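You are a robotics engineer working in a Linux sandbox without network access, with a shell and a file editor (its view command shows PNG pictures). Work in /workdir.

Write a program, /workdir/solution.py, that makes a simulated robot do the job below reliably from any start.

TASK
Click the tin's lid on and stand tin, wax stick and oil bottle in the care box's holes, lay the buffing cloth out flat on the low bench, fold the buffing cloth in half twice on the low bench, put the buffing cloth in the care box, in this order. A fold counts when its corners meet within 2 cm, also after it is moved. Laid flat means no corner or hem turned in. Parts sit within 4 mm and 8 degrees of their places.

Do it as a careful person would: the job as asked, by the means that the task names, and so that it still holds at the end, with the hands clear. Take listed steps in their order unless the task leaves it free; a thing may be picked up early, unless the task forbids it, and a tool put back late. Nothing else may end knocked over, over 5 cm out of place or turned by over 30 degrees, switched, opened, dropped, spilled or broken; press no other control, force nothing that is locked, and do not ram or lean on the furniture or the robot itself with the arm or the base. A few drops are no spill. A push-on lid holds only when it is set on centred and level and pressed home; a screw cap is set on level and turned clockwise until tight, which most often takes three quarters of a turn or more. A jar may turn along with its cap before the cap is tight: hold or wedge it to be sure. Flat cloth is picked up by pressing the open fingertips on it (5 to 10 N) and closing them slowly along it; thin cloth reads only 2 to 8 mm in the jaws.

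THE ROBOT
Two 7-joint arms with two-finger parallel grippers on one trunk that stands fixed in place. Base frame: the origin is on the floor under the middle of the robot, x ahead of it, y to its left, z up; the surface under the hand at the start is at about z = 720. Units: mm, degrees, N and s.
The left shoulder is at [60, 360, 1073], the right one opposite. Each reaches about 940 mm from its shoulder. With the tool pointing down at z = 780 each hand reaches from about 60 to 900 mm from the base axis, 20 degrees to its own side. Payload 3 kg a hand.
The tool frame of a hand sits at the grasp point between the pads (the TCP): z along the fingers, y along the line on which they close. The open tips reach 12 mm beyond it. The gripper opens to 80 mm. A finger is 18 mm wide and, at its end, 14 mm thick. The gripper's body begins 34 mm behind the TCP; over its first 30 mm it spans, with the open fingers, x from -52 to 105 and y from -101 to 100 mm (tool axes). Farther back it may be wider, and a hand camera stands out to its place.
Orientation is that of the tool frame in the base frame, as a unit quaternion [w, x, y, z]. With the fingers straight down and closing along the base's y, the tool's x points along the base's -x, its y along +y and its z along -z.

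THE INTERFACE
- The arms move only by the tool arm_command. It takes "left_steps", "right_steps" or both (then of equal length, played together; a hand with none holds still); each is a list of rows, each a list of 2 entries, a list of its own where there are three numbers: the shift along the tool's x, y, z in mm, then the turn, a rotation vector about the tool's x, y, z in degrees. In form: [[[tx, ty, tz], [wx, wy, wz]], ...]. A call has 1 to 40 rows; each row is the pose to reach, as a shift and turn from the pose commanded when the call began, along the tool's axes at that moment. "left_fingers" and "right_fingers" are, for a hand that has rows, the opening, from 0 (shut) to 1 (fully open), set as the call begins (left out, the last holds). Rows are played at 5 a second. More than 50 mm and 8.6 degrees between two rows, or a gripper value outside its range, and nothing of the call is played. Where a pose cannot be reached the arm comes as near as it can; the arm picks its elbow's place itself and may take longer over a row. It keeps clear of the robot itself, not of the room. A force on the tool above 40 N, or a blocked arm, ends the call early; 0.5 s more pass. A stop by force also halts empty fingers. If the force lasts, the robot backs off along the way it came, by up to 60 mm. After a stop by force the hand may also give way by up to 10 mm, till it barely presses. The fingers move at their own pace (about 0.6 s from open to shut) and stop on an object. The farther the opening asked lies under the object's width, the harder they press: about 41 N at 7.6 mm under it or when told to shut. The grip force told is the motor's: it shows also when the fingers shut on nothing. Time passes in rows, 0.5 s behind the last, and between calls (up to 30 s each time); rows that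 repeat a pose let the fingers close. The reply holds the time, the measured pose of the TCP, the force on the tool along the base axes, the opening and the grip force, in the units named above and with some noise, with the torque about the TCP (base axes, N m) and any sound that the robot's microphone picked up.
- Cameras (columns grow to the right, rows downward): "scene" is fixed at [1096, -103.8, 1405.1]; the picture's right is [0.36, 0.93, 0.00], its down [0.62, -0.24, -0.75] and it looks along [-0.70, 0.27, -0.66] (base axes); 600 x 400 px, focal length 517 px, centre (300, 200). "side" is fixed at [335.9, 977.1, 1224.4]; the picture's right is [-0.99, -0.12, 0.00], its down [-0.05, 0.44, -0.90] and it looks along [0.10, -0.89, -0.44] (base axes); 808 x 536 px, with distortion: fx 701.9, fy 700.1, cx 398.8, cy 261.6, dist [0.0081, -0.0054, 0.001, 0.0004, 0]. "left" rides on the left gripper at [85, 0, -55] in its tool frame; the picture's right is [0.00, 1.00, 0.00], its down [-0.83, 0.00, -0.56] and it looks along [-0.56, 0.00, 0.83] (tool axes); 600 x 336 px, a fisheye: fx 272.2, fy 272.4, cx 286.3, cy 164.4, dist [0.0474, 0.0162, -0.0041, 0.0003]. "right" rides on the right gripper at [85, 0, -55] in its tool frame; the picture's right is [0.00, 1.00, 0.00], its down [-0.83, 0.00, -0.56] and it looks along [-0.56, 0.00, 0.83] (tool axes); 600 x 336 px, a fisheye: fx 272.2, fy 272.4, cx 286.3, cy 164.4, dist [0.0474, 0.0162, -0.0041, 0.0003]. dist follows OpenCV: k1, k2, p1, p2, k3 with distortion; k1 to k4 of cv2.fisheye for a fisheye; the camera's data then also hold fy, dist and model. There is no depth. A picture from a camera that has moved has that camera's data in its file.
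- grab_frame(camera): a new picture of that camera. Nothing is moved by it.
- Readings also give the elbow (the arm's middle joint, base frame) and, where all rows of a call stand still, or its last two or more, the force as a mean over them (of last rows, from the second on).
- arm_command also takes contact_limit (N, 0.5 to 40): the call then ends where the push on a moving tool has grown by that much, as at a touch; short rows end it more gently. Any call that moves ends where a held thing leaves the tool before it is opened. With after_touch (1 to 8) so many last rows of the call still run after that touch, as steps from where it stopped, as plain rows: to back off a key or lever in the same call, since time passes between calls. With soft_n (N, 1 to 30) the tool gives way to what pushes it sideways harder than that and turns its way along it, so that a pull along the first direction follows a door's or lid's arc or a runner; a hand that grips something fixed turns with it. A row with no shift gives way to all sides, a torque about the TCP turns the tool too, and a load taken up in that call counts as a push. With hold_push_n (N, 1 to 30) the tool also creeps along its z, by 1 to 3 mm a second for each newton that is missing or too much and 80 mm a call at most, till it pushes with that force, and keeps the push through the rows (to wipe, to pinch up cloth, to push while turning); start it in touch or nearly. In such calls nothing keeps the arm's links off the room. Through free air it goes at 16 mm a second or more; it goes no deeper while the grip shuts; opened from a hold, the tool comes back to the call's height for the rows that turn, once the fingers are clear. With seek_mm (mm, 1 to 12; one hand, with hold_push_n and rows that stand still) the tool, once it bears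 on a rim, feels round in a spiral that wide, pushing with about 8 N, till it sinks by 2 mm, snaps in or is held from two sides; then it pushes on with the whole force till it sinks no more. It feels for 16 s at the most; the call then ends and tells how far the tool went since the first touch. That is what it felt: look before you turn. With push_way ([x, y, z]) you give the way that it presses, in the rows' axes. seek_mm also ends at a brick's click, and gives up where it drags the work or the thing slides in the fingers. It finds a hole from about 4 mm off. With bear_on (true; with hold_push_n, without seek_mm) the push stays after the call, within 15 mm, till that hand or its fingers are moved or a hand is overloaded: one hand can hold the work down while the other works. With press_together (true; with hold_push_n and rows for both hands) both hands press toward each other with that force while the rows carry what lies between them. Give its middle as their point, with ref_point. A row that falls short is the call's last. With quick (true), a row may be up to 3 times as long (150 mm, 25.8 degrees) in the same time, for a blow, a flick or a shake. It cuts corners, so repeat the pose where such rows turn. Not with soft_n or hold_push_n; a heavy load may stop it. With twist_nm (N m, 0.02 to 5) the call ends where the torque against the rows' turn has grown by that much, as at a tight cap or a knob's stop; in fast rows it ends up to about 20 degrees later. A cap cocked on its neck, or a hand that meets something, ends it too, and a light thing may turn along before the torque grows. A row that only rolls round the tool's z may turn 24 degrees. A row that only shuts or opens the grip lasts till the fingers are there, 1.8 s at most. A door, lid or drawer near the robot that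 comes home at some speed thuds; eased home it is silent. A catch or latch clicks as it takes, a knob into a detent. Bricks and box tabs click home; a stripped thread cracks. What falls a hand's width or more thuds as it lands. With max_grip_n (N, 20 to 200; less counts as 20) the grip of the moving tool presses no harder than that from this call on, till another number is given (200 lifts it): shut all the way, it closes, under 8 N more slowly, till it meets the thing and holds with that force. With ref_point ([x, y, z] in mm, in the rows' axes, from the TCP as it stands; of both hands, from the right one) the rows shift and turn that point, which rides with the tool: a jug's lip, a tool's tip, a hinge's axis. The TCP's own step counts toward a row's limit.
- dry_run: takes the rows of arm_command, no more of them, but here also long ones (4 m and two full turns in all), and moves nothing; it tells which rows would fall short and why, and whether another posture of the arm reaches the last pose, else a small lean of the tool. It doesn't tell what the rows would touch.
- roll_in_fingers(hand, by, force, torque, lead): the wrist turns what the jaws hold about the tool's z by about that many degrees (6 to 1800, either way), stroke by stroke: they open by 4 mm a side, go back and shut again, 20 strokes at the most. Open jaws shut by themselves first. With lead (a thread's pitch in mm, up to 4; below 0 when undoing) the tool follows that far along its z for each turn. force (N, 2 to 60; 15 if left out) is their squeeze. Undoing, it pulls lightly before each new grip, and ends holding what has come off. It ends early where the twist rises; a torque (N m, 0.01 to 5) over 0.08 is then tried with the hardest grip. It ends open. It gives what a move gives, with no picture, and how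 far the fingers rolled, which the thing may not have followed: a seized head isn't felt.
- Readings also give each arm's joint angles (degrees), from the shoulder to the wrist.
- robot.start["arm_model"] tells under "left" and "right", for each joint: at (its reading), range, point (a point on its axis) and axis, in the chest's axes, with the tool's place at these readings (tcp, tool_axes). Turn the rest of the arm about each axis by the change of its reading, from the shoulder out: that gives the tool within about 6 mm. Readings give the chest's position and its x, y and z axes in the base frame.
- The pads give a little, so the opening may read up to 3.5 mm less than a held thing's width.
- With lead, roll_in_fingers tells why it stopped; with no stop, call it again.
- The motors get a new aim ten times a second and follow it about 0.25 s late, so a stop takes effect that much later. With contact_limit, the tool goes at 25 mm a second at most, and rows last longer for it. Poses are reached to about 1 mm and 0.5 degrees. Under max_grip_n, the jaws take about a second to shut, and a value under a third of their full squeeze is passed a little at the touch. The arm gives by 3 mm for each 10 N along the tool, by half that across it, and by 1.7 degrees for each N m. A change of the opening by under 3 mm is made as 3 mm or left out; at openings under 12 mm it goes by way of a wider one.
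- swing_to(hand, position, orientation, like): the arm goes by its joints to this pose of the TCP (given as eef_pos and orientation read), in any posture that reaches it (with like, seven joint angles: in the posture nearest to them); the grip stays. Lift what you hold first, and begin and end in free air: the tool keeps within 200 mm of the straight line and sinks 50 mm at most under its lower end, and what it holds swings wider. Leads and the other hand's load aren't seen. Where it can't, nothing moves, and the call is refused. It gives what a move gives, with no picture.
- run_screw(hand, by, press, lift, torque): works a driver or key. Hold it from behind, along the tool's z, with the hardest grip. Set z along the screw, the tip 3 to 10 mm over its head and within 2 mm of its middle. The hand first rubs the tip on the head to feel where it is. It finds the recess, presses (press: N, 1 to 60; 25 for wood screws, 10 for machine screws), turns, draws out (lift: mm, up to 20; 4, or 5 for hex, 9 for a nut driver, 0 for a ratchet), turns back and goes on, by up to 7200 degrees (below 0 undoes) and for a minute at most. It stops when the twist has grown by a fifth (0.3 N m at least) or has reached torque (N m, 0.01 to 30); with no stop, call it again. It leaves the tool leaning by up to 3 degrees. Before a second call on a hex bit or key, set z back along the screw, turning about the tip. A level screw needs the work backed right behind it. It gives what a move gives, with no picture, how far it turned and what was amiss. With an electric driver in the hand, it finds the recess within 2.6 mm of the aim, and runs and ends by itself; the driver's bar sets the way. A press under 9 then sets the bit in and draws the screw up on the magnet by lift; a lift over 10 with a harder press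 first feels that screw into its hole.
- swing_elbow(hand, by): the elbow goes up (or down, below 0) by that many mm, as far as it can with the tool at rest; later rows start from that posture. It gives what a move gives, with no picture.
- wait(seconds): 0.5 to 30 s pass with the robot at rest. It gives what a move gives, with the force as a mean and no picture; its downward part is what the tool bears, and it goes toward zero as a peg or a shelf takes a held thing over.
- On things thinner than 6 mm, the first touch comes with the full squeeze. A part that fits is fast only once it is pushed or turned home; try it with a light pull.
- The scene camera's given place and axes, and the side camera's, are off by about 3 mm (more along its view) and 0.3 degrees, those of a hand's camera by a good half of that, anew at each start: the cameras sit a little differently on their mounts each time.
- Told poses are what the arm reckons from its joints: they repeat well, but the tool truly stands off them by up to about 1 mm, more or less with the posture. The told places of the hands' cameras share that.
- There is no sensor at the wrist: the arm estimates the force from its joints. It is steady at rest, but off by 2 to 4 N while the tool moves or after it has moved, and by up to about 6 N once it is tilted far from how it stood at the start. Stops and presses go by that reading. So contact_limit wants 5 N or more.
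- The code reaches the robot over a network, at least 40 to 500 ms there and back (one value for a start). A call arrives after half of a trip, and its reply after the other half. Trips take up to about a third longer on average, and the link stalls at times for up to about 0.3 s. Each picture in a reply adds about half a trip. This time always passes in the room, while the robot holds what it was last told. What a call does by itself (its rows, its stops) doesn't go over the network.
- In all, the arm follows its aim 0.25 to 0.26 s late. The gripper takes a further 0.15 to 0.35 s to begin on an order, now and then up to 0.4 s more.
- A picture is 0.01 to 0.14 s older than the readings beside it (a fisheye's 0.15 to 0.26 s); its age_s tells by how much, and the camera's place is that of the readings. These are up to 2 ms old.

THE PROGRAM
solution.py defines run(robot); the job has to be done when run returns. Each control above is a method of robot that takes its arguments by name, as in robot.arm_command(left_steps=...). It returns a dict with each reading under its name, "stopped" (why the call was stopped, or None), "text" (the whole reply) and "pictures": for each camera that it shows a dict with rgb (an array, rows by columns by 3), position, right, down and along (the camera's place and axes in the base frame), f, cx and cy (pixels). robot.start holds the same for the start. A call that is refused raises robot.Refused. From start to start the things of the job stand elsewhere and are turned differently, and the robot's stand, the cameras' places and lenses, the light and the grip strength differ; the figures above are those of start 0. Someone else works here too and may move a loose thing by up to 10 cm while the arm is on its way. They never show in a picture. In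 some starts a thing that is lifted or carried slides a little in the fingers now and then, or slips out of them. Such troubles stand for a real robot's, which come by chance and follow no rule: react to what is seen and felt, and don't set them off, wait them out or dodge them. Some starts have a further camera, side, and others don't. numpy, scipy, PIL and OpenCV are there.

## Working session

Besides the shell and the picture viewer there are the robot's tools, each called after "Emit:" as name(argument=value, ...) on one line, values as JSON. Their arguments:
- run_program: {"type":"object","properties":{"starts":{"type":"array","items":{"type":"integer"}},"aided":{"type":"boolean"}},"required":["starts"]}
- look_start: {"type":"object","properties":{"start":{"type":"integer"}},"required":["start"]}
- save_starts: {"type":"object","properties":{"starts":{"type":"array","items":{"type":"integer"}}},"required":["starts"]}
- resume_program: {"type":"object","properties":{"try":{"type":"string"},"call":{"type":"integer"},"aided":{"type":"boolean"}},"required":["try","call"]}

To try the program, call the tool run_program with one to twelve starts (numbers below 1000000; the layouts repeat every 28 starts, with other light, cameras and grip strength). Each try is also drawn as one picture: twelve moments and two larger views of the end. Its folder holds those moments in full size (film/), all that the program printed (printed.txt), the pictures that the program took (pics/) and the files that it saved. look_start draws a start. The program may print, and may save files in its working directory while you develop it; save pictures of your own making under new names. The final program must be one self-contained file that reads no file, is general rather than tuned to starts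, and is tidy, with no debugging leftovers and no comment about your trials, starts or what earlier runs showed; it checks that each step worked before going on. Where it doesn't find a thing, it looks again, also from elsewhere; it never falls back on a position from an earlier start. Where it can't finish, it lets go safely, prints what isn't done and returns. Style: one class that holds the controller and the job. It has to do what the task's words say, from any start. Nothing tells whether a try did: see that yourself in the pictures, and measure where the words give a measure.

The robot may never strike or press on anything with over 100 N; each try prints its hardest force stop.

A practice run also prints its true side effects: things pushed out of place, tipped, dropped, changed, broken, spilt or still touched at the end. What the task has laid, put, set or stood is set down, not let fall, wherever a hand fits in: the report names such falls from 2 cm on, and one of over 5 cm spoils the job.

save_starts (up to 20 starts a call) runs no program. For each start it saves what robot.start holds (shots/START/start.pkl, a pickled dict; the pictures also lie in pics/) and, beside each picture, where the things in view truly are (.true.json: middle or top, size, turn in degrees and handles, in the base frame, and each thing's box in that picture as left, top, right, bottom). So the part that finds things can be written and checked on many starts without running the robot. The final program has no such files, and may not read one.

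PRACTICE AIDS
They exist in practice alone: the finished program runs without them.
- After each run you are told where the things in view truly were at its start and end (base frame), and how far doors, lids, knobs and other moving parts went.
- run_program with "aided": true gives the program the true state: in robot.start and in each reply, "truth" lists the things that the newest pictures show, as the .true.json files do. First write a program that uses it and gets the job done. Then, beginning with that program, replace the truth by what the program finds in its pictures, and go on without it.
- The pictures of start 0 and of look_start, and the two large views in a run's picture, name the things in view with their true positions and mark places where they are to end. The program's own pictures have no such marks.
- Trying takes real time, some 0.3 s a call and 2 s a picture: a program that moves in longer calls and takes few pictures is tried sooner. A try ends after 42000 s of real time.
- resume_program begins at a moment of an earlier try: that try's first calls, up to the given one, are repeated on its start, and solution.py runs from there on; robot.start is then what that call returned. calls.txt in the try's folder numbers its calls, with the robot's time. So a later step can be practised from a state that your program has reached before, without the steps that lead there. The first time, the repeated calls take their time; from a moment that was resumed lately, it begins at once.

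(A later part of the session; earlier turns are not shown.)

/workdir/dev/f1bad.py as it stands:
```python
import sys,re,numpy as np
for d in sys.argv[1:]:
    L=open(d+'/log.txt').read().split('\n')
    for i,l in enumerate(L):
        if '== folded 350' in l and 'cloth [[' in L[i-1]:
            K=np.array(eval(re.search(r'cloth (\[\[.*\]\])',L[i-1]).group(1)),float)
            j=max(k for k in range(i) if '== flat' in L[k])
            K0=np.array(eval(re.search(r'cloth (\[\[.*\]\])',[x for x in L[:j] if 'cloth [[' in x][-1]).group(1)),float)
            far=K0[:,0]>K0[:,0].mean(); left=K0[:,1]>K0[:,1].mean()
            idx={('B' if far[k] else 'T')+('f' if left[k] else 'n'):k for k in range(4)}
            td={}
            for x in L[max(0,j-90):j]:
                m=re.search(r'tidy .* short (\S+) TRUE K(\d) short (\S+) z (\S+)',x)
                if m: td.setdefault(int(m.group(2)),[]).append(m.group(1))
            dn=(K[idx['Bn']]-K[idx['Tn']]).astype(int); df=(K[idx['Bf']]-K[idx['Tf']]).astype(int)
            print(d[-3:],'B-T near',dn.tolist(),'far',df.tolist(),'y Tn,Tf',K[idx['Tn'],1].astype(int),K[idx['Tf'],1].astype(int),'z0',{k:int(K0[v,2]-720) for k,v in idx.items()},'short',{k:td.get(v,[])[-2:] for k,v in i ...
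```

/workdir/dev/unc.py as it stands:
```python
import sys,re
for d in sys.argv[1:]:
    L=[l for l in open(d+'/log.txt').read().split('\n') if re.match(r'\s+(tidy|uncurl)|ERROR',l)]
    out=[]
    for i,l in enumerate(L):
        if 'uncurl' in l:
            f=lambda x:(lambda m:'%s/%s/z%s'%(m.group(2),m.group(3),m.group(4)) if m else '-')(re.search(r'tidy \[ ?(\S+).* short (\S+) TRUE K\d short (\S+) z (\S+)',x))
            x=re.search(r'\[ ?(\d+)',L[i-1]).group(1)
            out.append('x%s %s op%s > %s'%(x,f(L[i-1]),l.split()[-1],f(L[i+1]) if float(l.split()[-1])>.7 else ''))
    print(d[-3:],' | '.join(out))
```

```bash
cd /workdir; python dev/f1bad.py runs/072* 2>&1 | sed -e "s/'//g" | cut -c1-200; sed -n 1,249p src/d_see.py | grep -n "def " 
```

```text
225 B-T near [-2, -6, -5] far [-1, -8, -1] y Tn,Tf 396 396 z0 {Tf: 1, Tn: 5, Bn: 1, Bf: 3} short {Tf: [2.1], Tn: [0.5], Bn: [2.9], Bf: [8.0, -1.0]}
225 B-T near [-3, -6, -5] far [-4, -7, -5] y Tn,Tf 395 396 z0 {Tf: 1, Tn: 4, Bn: 1, Bf: 9} short {Tf: [1.9], Tn: [2.7], Bn: [0.0], Bf: [3.9]}
227 B-T near [0, -2, -2] far [-3, -8, -7] y Tn,Tf 445 443 z0 {Tn: 1, Bn: 2, Bf: 1, Tf: 6} short {Tn: [-0.3], Bn: [1.9], Bf: [3.6], Tf: [3.2]}
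227 B-T near [-5, -11, -2] far [-6, -7, 0] y Tn,Tf 448 447 z0 {Tf: 1, Tn: 2, Bn: 4, Bf: 2} short {Tf: [0.3], Tn: [1.5], Bn: [-3.4], Bf: [6.3, 3.1]}
228 B-T near [-5, -8, -4] far [-19, -19, 0] y Tn,Tf 397 395 z0 {Tf: 1, Tn: 3, Bn: 4, Bf: 9} short {Tf: [1.4], Tn: [1.9], Bn: [1.5], Bf: [8.7, 1.5]}
230 B-T near [-1, -9, -1] far [-6, -7, -5] y Tn,Tf 351 349 z0 {Tn: 1, Bn: 1, Bf: 1, Tf: 5} short {Tn: [-1.1], Bn: [-1.1], Bf: [1.9], Tf: [1.5]}
230 B-T near [11, -21, 0] far [-7, -9, 0] y Tn,Tf 349 345 z0 {Tn: 1, Tf: 1, Bf: 1, Bn: 13} short {Tn: [-0.3], Tf: [2.7], Bf: [4.6], Bn: [2.6]}
230 B-T near [-1, -7, -1] far [-5, -9, -3] y Tn,Tf 348 348 z0 {Bf: 1, Bn: 2, Tn: 1, Tf: 3} short {Bf: [3.6], Bn: [2.0], Tn: [1.5], Tf: [1.9]}
232 B-T near [1, -11, -1] far [-2, -11, -2] y Tn,Tf 439 448 z0 {Tn: 1, Bn: 1, Bf: 1, Tf: 2} short {Tn: [1.2], Bn: [-2.8], Bf: [2.6], Tf: [0.8]}
234 B-T near [0, -6, -1] far [2, -4, -7] y Tn,Tf 294 293 z0 {Tn: 1, Bn: 9, Bf: 1, Tf: 6} short {Tn: [0.9], Bn: [0.9], Bf: [-1.0], Tf: [2.1]}
234 B-T near [0, -11, -4] far [-6, -18, -3] y Tn,Tf 294 295 z0 {Bf: 1, Tf: 5, Tn: 1, Bn: 11} short {Bf: [4.4], Tf: [0.9], Tn: [-0.3], Bn: [4.7]}
235 B-T near [6, -1, -3] far [1, -4, -5] y Tn,Tf 343 344 z0 {Bf: 1, Tf: 5, Tn: 2, Bn: 2} short {Bf: [2.1], Tf: [-1.9], Tn: [2.3], Bn: [2.8]}
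235 B-T near [0, -6, -3] far [-16, -21, 0] y Tn,Tf 348 348 z0 {Bn: 1, Bf: 7, Tf: 2, Tn: 2} short {Bn: [0.4], Bf: [3.5], Tf: [-1.1], Tn: [0.1]}
238 B-T near [1, -9, -1] far [-6, -14, 0] y Tn,Tf 398 399 z0 {Tn: 1, Bn: 5, Bf: 1, Tf: 1} short {Tn: [0.9], Bn: [1.6], Bf: [1.8], Tf: [1.3]}
238 B-T near [-7, -7, -2] far [-5, -4, -3] y Tn,Tf 397 395 z0 {Bn: 10, Tn: 1, Tf: 3, Bf: 1} short {Bn: [0.1], Tn: [3.4], Tf: [2.8], Bf: [3.7]}
238 B-T near [1, -3, -4] far [1, -5, -9] y Tn,Tf 395 392 z0 {Tn: 5, Tf: 7, Bf: 3, Bn: 1} short {Tn: [0.8], Tf: [4.9], Bf: [4.3], Bn: [-1.3]}
239 B-T near [-1, -10, -1] far [-5, -11, -4] y Tn,Tf 299 298 z0 {Tn: 1, Bn: 1, Bf: 1, Tf: 4} short {Tn: [-1.0], Bn: [-0.5], Bf: [3.2], Tf: [2.1]}
241 B-T near [-1, -11, 0] far [-7, -11, -5] y Tn,Tf 300 299 z0 {Tn: 1, Bn: 4, Bf: 1, Tf: 5} short {Tn: [3.8], Bn: [-1.9], Bf: [3.5], Tf: [1.7]}
241 B-T near [-8, -7, -5] far [-8, -31, -3] y Tn,Tf 298 292 z0 {Bn: 1, Bf: 14, Tf: 1, Tn: 5} short {Bn: [-0.9], Bf: [-0.3], Tf: [1.6], Tn: [3.0]}
244 B-T near [4, -30, 0] far [1, -11, -1] y Tn,Tf 440 446 z0 {Bn: 16, Tn: 1, Tf: 1, Bf: 1} short {Bn: [3.8], Tn: [1.3], Tf: [0.6], Bf: [4.6]}
244 B-T near [-1, -4, -4] far [1, -7, 0] y Tn,Tf 447 448 z0 {Bf: 14, Bn: 3, Tn: 2, Tf: 1} short {Bf: [-0.0], Bn: [-4.0], Tn: [2.2], Tf: [1.0]}
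247 B-T near [1, -14, 0] far [-9, -14, 0] y Tn,Tf 398 397 z0 {Tn: 1, Bn: 3, Bf: 1, Tf: 1} short {Tn: [0.9], Bn: [-2.8], Bf: [2.9], Tf: [2.1]}
3:def tint(rgb):
9:def bench_tint(picture):
19:def prepare(picture, white, pose, opening, load=None):
32:def evidence(picture, colour):
49:def surface(name, step):
73:def height(name):
77:def radius(name):
81:def outside(name, pose, step=4):
85:def tilt(pose):
89:def terrain(box, points):
101:def squat(name):
105:def matcher(name, pictures, step, others=None, box=None, above=0):
122:    def rate(middles, axes):
143:def climb(rate, middle, axes, spread, rounds=14, count=50):
160:def search(name, pictures, box, others):
188:def shades(picture):
193:def spot_box(picture):
214:def box_edges():
228:def fit_box(pictures, box):
233:    def contrasts(v, images, width):
```

```bash
cd /workdir; python dev/unc.py runs/072* 2>&1 | cut -c1-150 | head -60
```

```text
225 x355 11.6/20/z1 op0.0 >  | x353 10.9/19/z1 op0.0 >  | x682 8.0/13/z10 op1.3 > -1.0/-3/z3 | x343 6.4/3/z1 op0.0 >  | x356 13.6/21/z1 op0.0 >  | x69
227 x660 6.3/4/z6 op1.1 > 3.1/2/z2 | x329 9.1/19/z1 op1.9 > 9.9/10/z1 | x329 9.9/10/z1 op1.9 > 10.5/10/z1 | x322 11.6/11/z1 op1.9 > 11.6/11/z1 | x322 
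228 x430 14.1/28/z1 op2.4 > 21.8/32/z1 | x430 21.8/32/z1 op2.4 > 24.6/35/z1 | x665 19.6/28/z24 op1.8 > 11.9/14/z21 | x665 11.9/14/z21 op1.8 > 7.5/7/z1
230 x442 11.2/20/z13 op2.0 > 7.9/7/z9 | x442 7.9/7/z9 op1.7 > 0.7/-0/z6
232 x344 9.7/11/z1 op1.8 > 13.2/13/z1 | x344 13.2/13/z1 op1.8 > 12.4/12/z1 | x272 10.0/8/z4 op1.4 > -
234 
235 x743 12.7/23/z1 op0.0 >  | x447 10.4/17/z11 op1.8 > 7.4/6/z8 | x447 7.4/6/z8 op1.2 > 3.8/2/z3 | x383 12.8/20/z1 op1.9 > 8.4/8/z1 | x383 8.4/8/z1 o
238 x683 11.6/22/z1 op0.0 >  | x410 11.2/16/z10 op1.9 > 6.1/5/z9 | x410 6.1/5/z9 op1.9 > 7.9/6/z8
239 
241 x434 16.9/16/z30 op1.9 > 3.2/2/z15
244 x422 20.5/40/z8 op2.0 > 11.6/21/z10 | x422 11.6/21/z10 op1.7 > 8.2/7/z12
247 
```

```bash
cd /workdir; grep -n -A40 "== boxed" runs/072_start239/log.txt | cut -c1-210 | head -60
```

```text
474:  == boxed
475-  #281 r t=599.9 rt=2494 n=1 swing at [ 500. -360. 1100.] err [0.  0.4 0. ] 0.0 F [ 2. -3.  0.] op 24.3 J [0, -20, 0, 136, 0, 64, 0]  
476-  #282 l t=601.2 rt=2497 n=3  at [ 529. -159.  866.] err [ -0.2  -0.6 -83.5] 0.3 F [-2.  0. -1.] op 80.0 J [37, 52, 22, 70, -29, 78, -26]  {'left hand out of reach, approached as far as the arm can': 'row 2
477-ERROR an arm fell short
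478-  #283 l t=602.6 rt=2501 n=2  at [ 529. -159.  867.] err [ 0.  -0.1  0.4] 0.1 F [-2. -0. -1.] op 80.0 J [37, 52, 22, 70, -29, 78, -26]  
479-  #283 r t=602.6 rt=2501 n=2  at [ 500. -360. 1100.] err [-0.3 -0.6  0. ] 0.1 F [ 1. -3.  0.] op 24.3 J [0, -20, 0, 136, 0, 64, 0]  
480-  #284 r t=606.4 rt=2510 n=14  at [ 430. -361. 1020.] err [-0.4 -1.  -0.1] 0.4 F [ 1. -2.  1.] op 24.3 J [12, -29, -12, 155, -7, 53, -75]  
481-  #284 l t=606.4 rt=2510 n=14  at [544. -63. 891.] err [ 0.4 -0.2  0.6] 0.2 F [0. 1. 1.] op 80.0 J [15, 32, 29, 105, -20, 48, -36]  
482-  #285 l t=608.0 rt=2514 n=3  at [544. -62. 950.] err [0.2 0.4 0. ] 0.3 F [-1.  1. -0.] op 80.0 J [13, 27, 31, 104, -17, 54, -38]  
483-  #286 l t=610.3 rt=2521 n=1 swing at [ 467.    5. 1000.] err [0.1 0.3 0. ] 0.2 F [-1.  1. -0.] op 80.0 J [48, 4, -7, 125, 1, 51, 11]  
484-  #287 l t=614.1 rt=2530 n=14  at [ 519.  192. 1097.] err [-0.5 -0.1  0.2] 0.4 F [-2. -0. -1.] op 80.0 J [42, -1, -11, 117, -29, 84, -50]  
485-  #288 picture left overlook 
486-     cloth [[532, -153, 747], [517, -150, 750], [529, -153, 744], [531, -146, 746]] top 763.0 open 0.26
487-  #289 r t=617.8 rt=2542 n=1 swing at [ 501. -360. 1100.] err [0.8 0.1 0.2] 0.4 F [-0. -2. -0.] op 24.3 J [-1, -20, 1, 135, 0, 65, 0]  
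488-  #290 l t=620.2 rt=2548 n=10  at [ 463.  -70. 1098.] err [13.3 65.  -0.8] 1.1 F [-1. -0. -0.] op 80.0 J [56, 22, -4, 83, -17, 99, -36]  {'left hand out of reach, approached as far as the arm can': 'row 7 (
489-ERROR an arm fell short
490-  #291 l t=621.7 rt=2553 n=2  at [ 463.  -69. 1098.] err [0.3 0.4 0.5] 0.1 F [-1. -0. -0.] op 80.0 J [56, 22, -4, 83, -17, 99, -36]  
491-  #291 r t=621.7 rt=2553 n=2  at [ 500. -360. 1100.] err [-0.3 -0.2  0.2] 0.2 F [ 0. -2.  0.] op 24.3 J [-1, -20, 1, 135, 0, 65, 0]  
492-  #292 r t=625.9 rt=2564 n=16  at [ 430. -360. 1020.] err [-0.5 -0.3 -0.5] 0.7 F [ 1. -2.  0.] op 24.3 J [12, -29, -12, 155, -7, 53, -75]  
493-  #292 l t=625.9 rt=2564 n=16  at [ 462.  -62. 1098.] err [-0.1  0.1  0.4] 0.1 F [-2.  0.  0.] op 80.0 J [49, 5, -3, 108, 0, 67, -44]  
494-  #293 l t=628.5 rt=2570 n=8  at [ 520.  192. 1097.] err [ 0.1  0.2 -0.1] 0.4 F [-0. -0. -1.] op 80.0 J [40, -1, -9, 117, -28, 84, -51]  
495-  #294 picture left overlook 
496-     cloth [[532, -153, 747], [517, -150, 750], [529, -153, 744], [531, -146, 746]] top 763.0 open 0.26
497-  #295 r t=632.1 rt=2582 n=1 swing at [ 500. -360. 1100.] err [ 0.3 -0.5 -0.3] 0.3 F [ 0. -2. -0.] op 24.3 J [-1, -20, 1, 135, 0, 65, 0]  
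498-  #296 l t=634.7 rt=2589 n=10  at [ 463.  -71. 1099.] err [13.6 64.   0.4] 1.2 F [-2.  1. -0.] op 80.0 J [55, 22, -2, 83, -17, 99, -36]  {'left hand out of reach, approached as far as the arm can': 'row 7 (
499-ERROR an arm fell short
500-  #297 l t=636.0 rt=2593 n=2  at [ 463.  -70. 1099.] err [0.2 0.4 0.1] 0.1 F [-2.  0. -0.] op 80.0 J [55, 22, -2, 83, -17, 99, -36]  
501-  #297 r t=636.0 rt=2593 n=2  at [ 500. -360. 1100.] err [-0.3  0.5  0.4] 0.1 F [ 0. -1. -0.] op 24.3 J [-1, -20, 1, 135, 0, 65, 0]  
502-  #298 r t=640.3 rt=2604 n=16  at [ 430. -359. 1020.] err [-0.5  1.1 -0.1] 0.5 F [ 2. -2.  1.] op 24.3 J [12, -29, -12, 155, -7, 53, -75]  
503-  #298 l t=640.3 rt=2604 n=16  at [ 462.  -62. 1099.] err [-0.1  0.4  0.1] 0.6 F [ 0. -1.  1.] op 80.0 J [48, 5, -1, 108, 1, 67, -44]  
504-  #299 l t=642.8 rt=2610 n=8  at [ 518.  193. 1095.] err [-1.1  0.9 -1.9] 0.6 F [-0. -1. -2.] op 80.0 J [38, -1, -7, 117, -28, 84, -51]  
505-  #300 picture left overlook 
506-     cloth [[532, -153, 747], [517, -150, 750], [529, -153, 744], [531, -146, 746]] top 763.0 open 0.26
507-  #301 r t=646.4 rt=2621 n=1 swing at [ 500. -360. 1100.] err [0.1 0.2 0. ] 0.3 F [ 1. -1.  0.] op 24.3 J [-1, -20, 1, 135, 1, 65, 0]  
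508-  #302 l t=648.9 rt=2629 n=10  at [ 464.  -69. 1097.] err [14.4 65.7 -1.8] 1.4 F [-2.  1.  0.] op 80.0 J [54, 22, 0, 83, -18, 99, -36]  {'left hand out of reach, approached as far as the arm can': 'row 7 (r
509-ERROR an arm fell short
510-  #303 l t=650.3 rt=2632 n=2  at [ 464.  -69. 1097.] err [0.1 0.1 0.1] 0.0 F [-2.  0.  0.] op 80.0 J [54, 22, 0, 83, -18, 99, -36]  
511-  #303 r t=650.3 rt=2632 n=2  at [ 500. -360. 1100.] err [-0.2  0.1  0.1] 0.1 F [ 0. -1.  0.] op 24.3 J [-1, -20, 1, 135, 0, 65, -1]  
512-  #304 r t=654.3 rt=2643 n=15  at [ 430. -360. 1020.] err [ 0.2 -0.5  0.5] 0.5 F [ 2. -2.  2.] op 24.3 J [11, -28, -11, 155, -7, 53, -74]  
513-  #304 l t=654.3 rt=2643 n=15  at [ 463.  -61. 1097.] err [-0.1  0.7  0. ] 0.3 F [-1.  1.  1.] op 80.0 J [46, 5, 0, 108, 0, 66, -44]  
514-  #305 l t=656.9 rt=2651 n=8  at [ 518.  194. 1096.] err [-1.7  1.3 -1. ] 0.5 F [-1. -0. -1.] op 80.0 J [37, -1, -6, 117, -28, 85, -51]  
```

```bash
cd /workdir; cat src/g_rigid.py
```

```text
    # ---------------------------------------------------------------- finding the box and the things

    def in_box(self, x, y, z):
        return self.box.middle + self.box.axes @ (x, y, z)

    def seat(self, name):
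        return self.in_box(*HOLES[name][:2], FLOOR + height(name) / 2)

    def in_hole(self, name, pose):
        return name in HOLES and tilt(pose) < 1 and np.linalg.norm(pose.middle - self.seat(name)) < 5

    def find_box(self):
        """Finds the box, and how far the left camera sits off its told place; tells whether the box has been moved."""
        self.park('right')
        old = self.box
        stowed = [name for name, pose in self.things.items() if self.in_hole(name, pose)]
        targets = [(540, 60), (540, -120), (560, 240), (660, 60), (440, 0)]
        for target in [None, old.middle + (30, 80, 0), *targets] if old else targets:
            box = old if target is None else spot_box(self.overlook(at(target, INSERT), 440, 180))
            if not box:
                continue
            over = box.middle + box.axes @ (5, 116, INSERT + 150 + (60 if self.load else 0))
            box, error, contrast = fit_box([self.look('left', (over, tool(side))) for side in (235, 145, 55)], box)
            log('box', box.middle.round(1), round(azimuth(box.axes[:, 0]), 1), 'camera', error.round(1), 'contrast %.2f' % contrast)  #D
            if contrast > 0.5:
                self.box = box
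                self.bench = at(box.middle, BENCH) if old is None else self.bench
                self.camera_error['left'] += error
                self.things.update({name: SimpleNamespace(middle=self.seat(name), axes=box.axes) for name in stowed})
                return old is None or np.linalg.norm(box.middle - old.middle) > 5
        raise RuntimeError('the care box was not found')

    def box_in_place(self, picture):
        box, _, contrast = fit_box([picture], self.box)
        shift = box.middle + 116 * box.axes[:, 1] - self.in_box(0, 116, 0)
        log('    box check', shift.round(1), 'contrast %.2f' % contrast)  #D
        return contrast > 0.3 and np.linalg.norm(shift) < 5

    def survey(self, names, around=None):
        """Looks for things from three sides: all over the board and the bench, or close round a point."""
        self.rise('left', 880)
        self.unwind('left')
        if around is None:
            views = [(self.in_box(-20, 200, BOARD), 320, 90, 30), (self.in_box(0, 200, BOARD), 320, 180, 30),
                     (self.in_box(50, 150, BOARD), 430, 180, 0)]
        else:
            views = [(around, 260, 80, 15), (around, 260, 190, 15), (around, 280, 135, -10),
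                     (around, 300, 180, 35), (around, 300, 120, 35)]
        poses = [pose for pose in (self.viewpoint(*view) for view in views) if at_ease('left', pose)][:3]
        pictures = [self.look('left', pose) for pose in poses if self.can_follow('left', [pose])][::-1]
        for name in names:
            self.things.pop(name, None)
        for name in sorted(names, key=list(PROFILES).index):
            pose = search(name, pictures, self.box, self.things) if len(pictures) > 1 else None
            dev_thing(self, name, pose, 'survey')  #D
            if pose and pose.match > {'lid': 0.5, 'bottle': 0.03}.get(name, 0.08):
                self.things[name] = pose

    def find(self, name):
        """Makes sure that a thing's place is known; unless it stands upright, it is looked at from close by."""
        for around in (None, self.in_box(-60, 330, BOARD), self.in_box(200, 200, BOARD), self.in_box(0, 0, BOARD)):
            if name not in self.things:
                self.survey([name], around)
        if name in self.things and tilt(self.things[name]) > 1:
            self.survey([name], self.things[name].middle)
        if name not in self.things:
            raise RuntimeError(f'the {name} was not found')
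        return self.things[name]

    def confirm(self, name, picture):
        """Refits a thing in a close picture, and tells how far it moved; forgets it if it is no longer there."""
        old = self.things.pop(name)
        middle, spread = old.middle, np.array([4, 4, 0, 0, 0, 8])
        if tilt(old) < 1:
            middle = at(middle, terrain(self.box, outside(name, old)).max() + height(name) / 2)
        above = RIM - 4 if self.in_hole(name, old) else 0
        pose = climb(matcher(name, [picture], 4, self.things, above=above), middle, old.axes, spread)
        pose = climb(matcher(name, [picture], 1.5, self.things, above=above), pose.middle, pose.axes, spread / 4, 8, 30)
        dev_thing(self, name, pose, 'confirm')  #D
        if pose.match < (0.6 if name == 'lid' else 0.15):
            raise RuntimeError(f'the {name} is no longer in its place')
        self.things[name] = pose
        return np.linalg.norm(pose.middle - old.middle)

    def obstacles(self, name, pose, ground):
        """Points of what stands round a pose, but for the named thing and the ground that it rests on."""
        points = grid(pose[0] - 250, pose[0] + 250, 0, 3).reshape(-1, 3)
        points[:, 2] = terrain(self.box, points)
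        level = points[:, 2] <= ground + 1
        points[level & (np.linalg.norm(points[:, :2] - pose[0][:2], axis=1) < 75), 2] -= 10
        keep = ~level | (np.arange(len(points)) % 7 == 0)
        return np.vstack([points[keep]] + [outside(other, p) for other, p in self.things.items() if other != name])

    def choose(self, hand, name, poses, width, ground, before=(), enough=8):
        """Of some poses, the first that is clear enough of all else and in reach; failing that, the clearest."""
        gaps = [min(hand_gap(pose, width, self.obstacles(name, pose, ground)), enough) for pose in poses]
        order = [k for k in np.argsort(np.negative(gaps), kind='stable') if gaps[k] > 0.5 and at_ease(hand, poses[k])]
        for k in order[:10]:
            if self.can_follow(hand, [*before, raised(poses[k], 100), poses[k]]):
                log('   chose', k, 'gap %.1f' % gaps[k], 'side %.0f' % twist(hand, *poses[k])[1])  #D
                return poses[k]
        return None

    # ---------------------------------------------------------------- picking and placing

    def grip_poses(self, name, lean=0):
        """Ways to take a thing: from above if it stands, else across it with the hand leaning toward its top."""
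        thing = self.things[name]
        axis = thing.axes[:, 2]
        if tilt(thing) < 1:
            point = thing.middle + (GRIP_HEIGHT[name] - height(name) / 2) * UP
            sides = np.arange(45, 300, 15.0) if name != 'stick' else azimuth(thing.axes[:, 0]) + np.arange(0, 360, 90)
            return [(point, tool(side)) for side in sorted(sides, key=lambda side: abs(wrap(side - 165)))]
        lowest = outside(name, thing)[:, 2].min() + 14.5 + 9 * np.sin(np.radians(lean))
        highest = height(name) - 12 if squat(name) else min(height(name) - 18, 54)
        points = [thing.middle + axis * (up - height(name) / 2) for up in (highest, highest - 14, 16)]
        return [(at(point, max(point[2], lowest)), tool(azimuth(axis) + flip, lean, azimuth(-axis)))
                for point in points[:1 if squat(name) else 3] for flip in (0, 180)]

    def ground_under(self, name):
        return terrain(self.box, outside(name, self.things[name])).min()

    def pick(self, hand, name, grip):
        """Takes a thing by the given pose, which follows the thing if a last look shows it a little elsewhere."""
        width = 2 * radius(name)
        self.rise(hand, 865)
        hover = raised(grip, max(outside(name, self.things[name])[:, 2].max() + 45 - grip[0][2], 60))
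        self.move({hand: (at(grip[0], max(hover[0][2], 865)), grip[1])}, {hand: hover}, rest=2, fingers={hand: 80})
        old = self.things[name]
        if self.confirm(name, self.picture(hand)) > 12:
            raise RuntimeError(f'the {name} has been moved')
        thing = self.things[name]
        spin = thing.axes @ old.axes.T if name == 'stick' or tilt(thing) > 1 else np.eye(3)
        grip = thing.middle + spin @ (grip[0] - old.middle), spin @ grip[1]
        self.settle(hand, raised(grip, 32), fingers={hand: min(width + 18, 80)})
        if self.move({hand: grip}, step=8, contact_limit=8):
            self.things.pop(name)
            raise RuntimeError(f'the fingers met something on the way to the {name}')
        self.stay([hand], 3, 0)
        del self.things[name]
        if abs(self.opening(hand) - width + 1) > 5:
            raise RuntimeError(f'the {name} is not in the fingers')
        position, axes = self.pose(hand)
        middle = (thing.middle - position) @ axes * (1, 0, 1)
        self.load = SimpleNamespace(name=name, hand=hand, middle=middle, axes=axes.T @ thing.axes)

    def holding_at(self, middle, axes):
        """The hand's pose, turned as given, that puts the middle of its load at a point."""
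        return middle - axes @ self.load.middle, axes

    def carry(self, pose, over=0):
        """Carries the load to a pose, clear of what stands on the way."""
        hand, name = self.load.hand, self.load.name
        start = self.aim[hand]
        way = np.linspace(start[0], pose[0], 20)
        tops = [outside(other, thing)[:, 2].max() for other, thing in self.things.items()
                if np.linalg.norm(way[:, :2] - thing.middle[:2], axis=1).min() < 85]
        z = max(max([RIM, *tops]) + 14 + GRIP_HEIGHT[name], 820, start[0][2] + over)
        self.move({hand: (at(start[0], z), start[1])}, {hand: (at(pose[0], max(z, pose[0][2])), pose[1])},
                  {hand: pose}, step=30, rest=2)

    def release(self, spare=20):
        hand, self.load = self.load.hand, None
        self.stay([hand], 2, min(self.opening(hand) + spare, 80))
        position, axes = self.aim[hand]
        self.move({hand: (position - 35 * axes[:, 2], axes)}, step=12)

    def set_down(self, pose):
        """Sets the load down at a pose, by touch, and lets go."""
        hand, name = self.load.hand, self.load.name
        self.carry(raised(pose, 15))
        self.move({hand: raised(pose, -12)}, step=4, contact_limit=6)
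        position, axes = self.pose(hand)
        self.things[name] = SimpleNamespace(middle=position + axes @ self.load.middle, axes=axes @ self.load.axes)
        self.release()

    def free_spots(self, name):
        """Places on the bench in front of the board that the left hand reaches with ease."""
        spots = [self.in_box(x, y, BENCH) for x in (215, 245, 275) for y in (150, 200, 100, 50, 0, -50)]
        spots = [spot for spot in spots if np.linalg.norm(spot[:2] - SHOULDER['left']) < 775
                 and all(np.linalg.norm(spot[:2] - p.middle[:2]) > 90 for o, p in self.things.items() if o != name)]
        return sorted(spots, key=lambda spot: np.linalg.norm(spot[:2] - SHOULDER['left']) > 730)

    def resting_poses(self, name, grip, lean, sides):
        """Poses of a hand with this grip that rest the thing on a free spot, leaning as given toward each side."""
        thing = self.things[name]
        axis = thing.axes[:, 2]
        spin = azimuth(axis) if tilt(thing) > 1 else azimuth(grip[1][:, 0])
        tip = turn(heading(spin + 90), lean - tilt(thing))
        lowest = ((outside(name, thing) - grip[0]) @ tip.T)[:, 2].min()
        poses = []
        for spot in self.free_spots(name):
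            for side in sides:
                change = turn(UP, side - spin) @ tip
                poses.append((at(spot + change @ (grip[0] - thing.middle), BENCH - lowest), change @ grip[1]))
        return poses

    def stand_up(self, name, make_room=True):
        """Moves a thing to a free spot: upright if a hand can manage that, else lying so that it can next time.
        If no hand gets at it, its neighbour is moved instead."""
        slope, width, ground = tilt(self.things[name]), 2 * radius(name) + 18, self.ground_under(name)
        rock = 22 if squat(name) else 0
        if slope < 50:
            ways = [(hand, min(slope, lean), 0, range(55, 415, 45)) for hand in SHOULDER for lean in (30, 15, 0)]
        else:
            ways = [('left', 24, rock, (55, 40, 70)), ('left', 0, 90, (55,)), ('right', 0, 90, (55, 145, 190))]
        self.unwind('left')
        for hand, lean, end_lean, sides in ways:
            if hand == 'right':
                self.park('left')
            for option in self.grip_poses(name, lean)[:1 if end_lean < 90 < 2 * slope else 6]:
                grip = self.choose(hand, name, [option], width, ground, enough=3)
                rest = grip and self.choose(hand, name, self.resting_poses(name, grip, end_lean, sides), width, BENCH,
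                                            [raised(grip, 100)])
                if rest:
                    self.pick(hand, name, grip)
                    self.set_down(rest)
                    if hand == 'right':
                        self.park(hand)
                    return self.survey([name], self.things[name].middle)
        for other, pose in self.things.items():
            if make_room and not self.in_hole(other, pose) and 0 < np.linalg.norm(pose.middle - self.things[name].middle) < 130:
                return self.stand_up(other, False)
        self.things.pop(name)
        raise RuntimeError(f'no hand can get at the {name}')

    def standing(self, name, firmly=False):
        """Has a thing stand upright in the left hand's reach, and if asked wholly on one level, as it must to be pressed on."""
        for _ in range(5):
            thing = self.find(name)
            ring = thing.middle + (radius(name) - 2) * np.array([heading(a) for a in range(0, 360, 20)])
            handy = at_ease('left', (at(thing.middle, 880), tool(180)))
            if tilt(thing) < 1 and handy and not (firmly and np.ptp(terrain(self.box, ring)) > 0):
                return
            self.stand_up(name)
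        raise RuntimeError(f'the {name} does not stand')

    def take(self, name):
        self.unwind('left')
        grip = self.choose('left', name, self.grip_poses(name), 2 * radius(name) + 18, self.ground_under(name))
        if grip is None:
            self.things.pop(name)
            raise RuntimeError(f'the left hand cannot get at the {name}')
        self.pick('left', name, grip)

    def put_aside(self):
        """Sets the load down on a free spot, turned as it is."""
        hand, name = self.load.hand, self.load.name
        axes = self.aim[hand][1]
        lowest = outside(name, SimpleNamespace(middle=0, axes=axes @ self.load.axes))[:, 2].min()
        poses = [self.holding_at(at(spot, BENCH - lowest), axes) for spot in self.free_spots(name)]
        pose = self.choose(hand, name, poses, 2 * radius(name) + 18, BENCH)
        if pose is None:
            raise RuntimeError(f'there is no free spot for the {name}')
        self.set_down(pose)

    # ---------------------------------------------------------------- lid, tin, wax stick and bottle

    def over_tin(self, axes):
        """The hand's pose, turned as given, with the lid in it home on the tin."""
        rise = height('tin') - height('open tin') / 2 - height('lid') / 2
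        return self.holding_at(self.things['open tin'].middle + rise * UP, axes)

    def press_lid(self, home):
        """Sets the lid on, feels for the rim if it sits high, and presses; tells whether it clicked."""
        self.settle('left', raised(home, 16))
        self.sounds = ''
        self.move({'left': raised(home, -6)}, step=3, contact_limit=6)
        log('   lid touch', (self.pose('left')[0] - home[0]).round(1))  #D
        touch = self.pose('left')[0][2]
        if touch > home[0][2] + 4:
            self.stay(['left'], 3, hold_push_n=10, seek_mm=4)
            log('   lid seek', (self.pose('left')[0] - home[0]).round(1))  #D
        if 'snap' not in self.sounds and self.pose('left')[0][2] < max(home[0][2] + 6.5, touch - 4):
            self.stay(['left'], 8, hold_push_n=30)
            if 'snap' not in self.sounds:
                self.move({'left': raised(self.aim['left'], -16)}, step=1, contact_limit=40)
        log('   lid pressed', (self.pose('left')[0] - home[0]).round(1), self.sounds)  #D
        return 'snap' in self.sounds

    def close_tin(self):
        """Clicks the lid on, and is left holding the shut tin by it."""
        self.standing('open tin', firmly=True)
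        self.standing('lid')
        self.take('lid')
        side = azimuth(self.aim['left'][1][:, 0])
        sides = sorted(np.arange(45, 300, 15.0), key=lambda s: abs(wrap(s - side)))
        home = self.choose('left', 'open tin', [self.over_tin(tool(s)) for s in sides], 70, BOARD)
        if home is None:
            raise RuntimeError('the lid cannot be brought over the tin')
        for shift in (0, 2.5, -2.5):
            self.carry(raised(home, 70))
            if self.confirm('open tin', self.picture('left')) > 12:
                raise RuntimeError('the tin has been moved')
            home = self.over_tin(home[1])
            if self.press_lid((home[0] + shift * home[1][:, 0], home[1])):
                position, axes = self.pose('left')
                self.load.name, self.lid_on = 'tin', True
                self.load.middle = (self.things.pop('open tin').middle + 2 * UP - position) @ axes * (1, 0, 1)
                self.load.middle[2] = GRIP_HEIGHT['tin'] - height('tin') / 2
                return self.move({'left': raised(self.aim['left'], 30)})
        raise RuntimeError('the lid did not click')

    def over_hole(self, name):
        """The hand's pose with its load in the hole."""
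        axes = self.aim['left'][1]
        if name == 'stick':
            spins = wrap(azimuth(self.box.axes[:, 0]) - azimuth((axes @ self.load.axes)[:, 0]) + np.arange(0, 360, 90))
        else:
            spins = np.arange(-180, 180, 6.0)
        poses = [self.holding_at(self.seat(name), turn(UP, spin) @ axes) for spin in sorted(spins, key=abs)]
        home = self.choose('left', name, poses, self.opening('left') + 7, FLOOR, enough=3)
        if home is None:
            raise RuntimeError(f'the {name} cannot be brought over its hole')
        return home

    def stow(self, name):
        """Stands a thing in its hole."""
        if not self.load:
            if self.in_hole(name, self.find(name)):
                return
            self.standing(name)
            self.take(name)
        home, depth = self.over_hole(name), INSERT - FLOOR
        self.carry(raised(home, depth + 30))
        if not self.box_in_place(self.picture('left')):
            self.rise('left', 950)
            self.take_stock()
            home = self.over_hole(name)
            self.carry(raised(home, depth + 30))
        self.settle('left', raised(home, depth + 6))
        self.move({'left': raised(home, -6)}, step=3, contact_limit=6)
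        log('   insert', name, (self.pose('left')[0] - home[0]).round(1))  #D
        if self.pose('left')[0][2] > home[0][2] + 5:
            self.stay(['left'], 3, hold_push_n=8, seek_mm=4)
            log('   seek', name, (self.pose('left')[0] - home[0]).round(1))  #D
        if self.pose('left')[0][2] > home[0][2] + 10:
            raise RuntimeError(f'the {name} did not go into its hole')
        self.things[name] = SimpleNamespace(middle=self.seat(name), axes=self.box.axes)
        self.release(7)
        self.move({'left': raised(home, 70)}, rest=2, fingers={'left': 80})
        self.confirm(name, self.picture('left'))
        if not self.in_hole(name, self.things[name]):
            del self.things[name]
            raise RuntimeError(f'the {name} does not stand in its hole')
```

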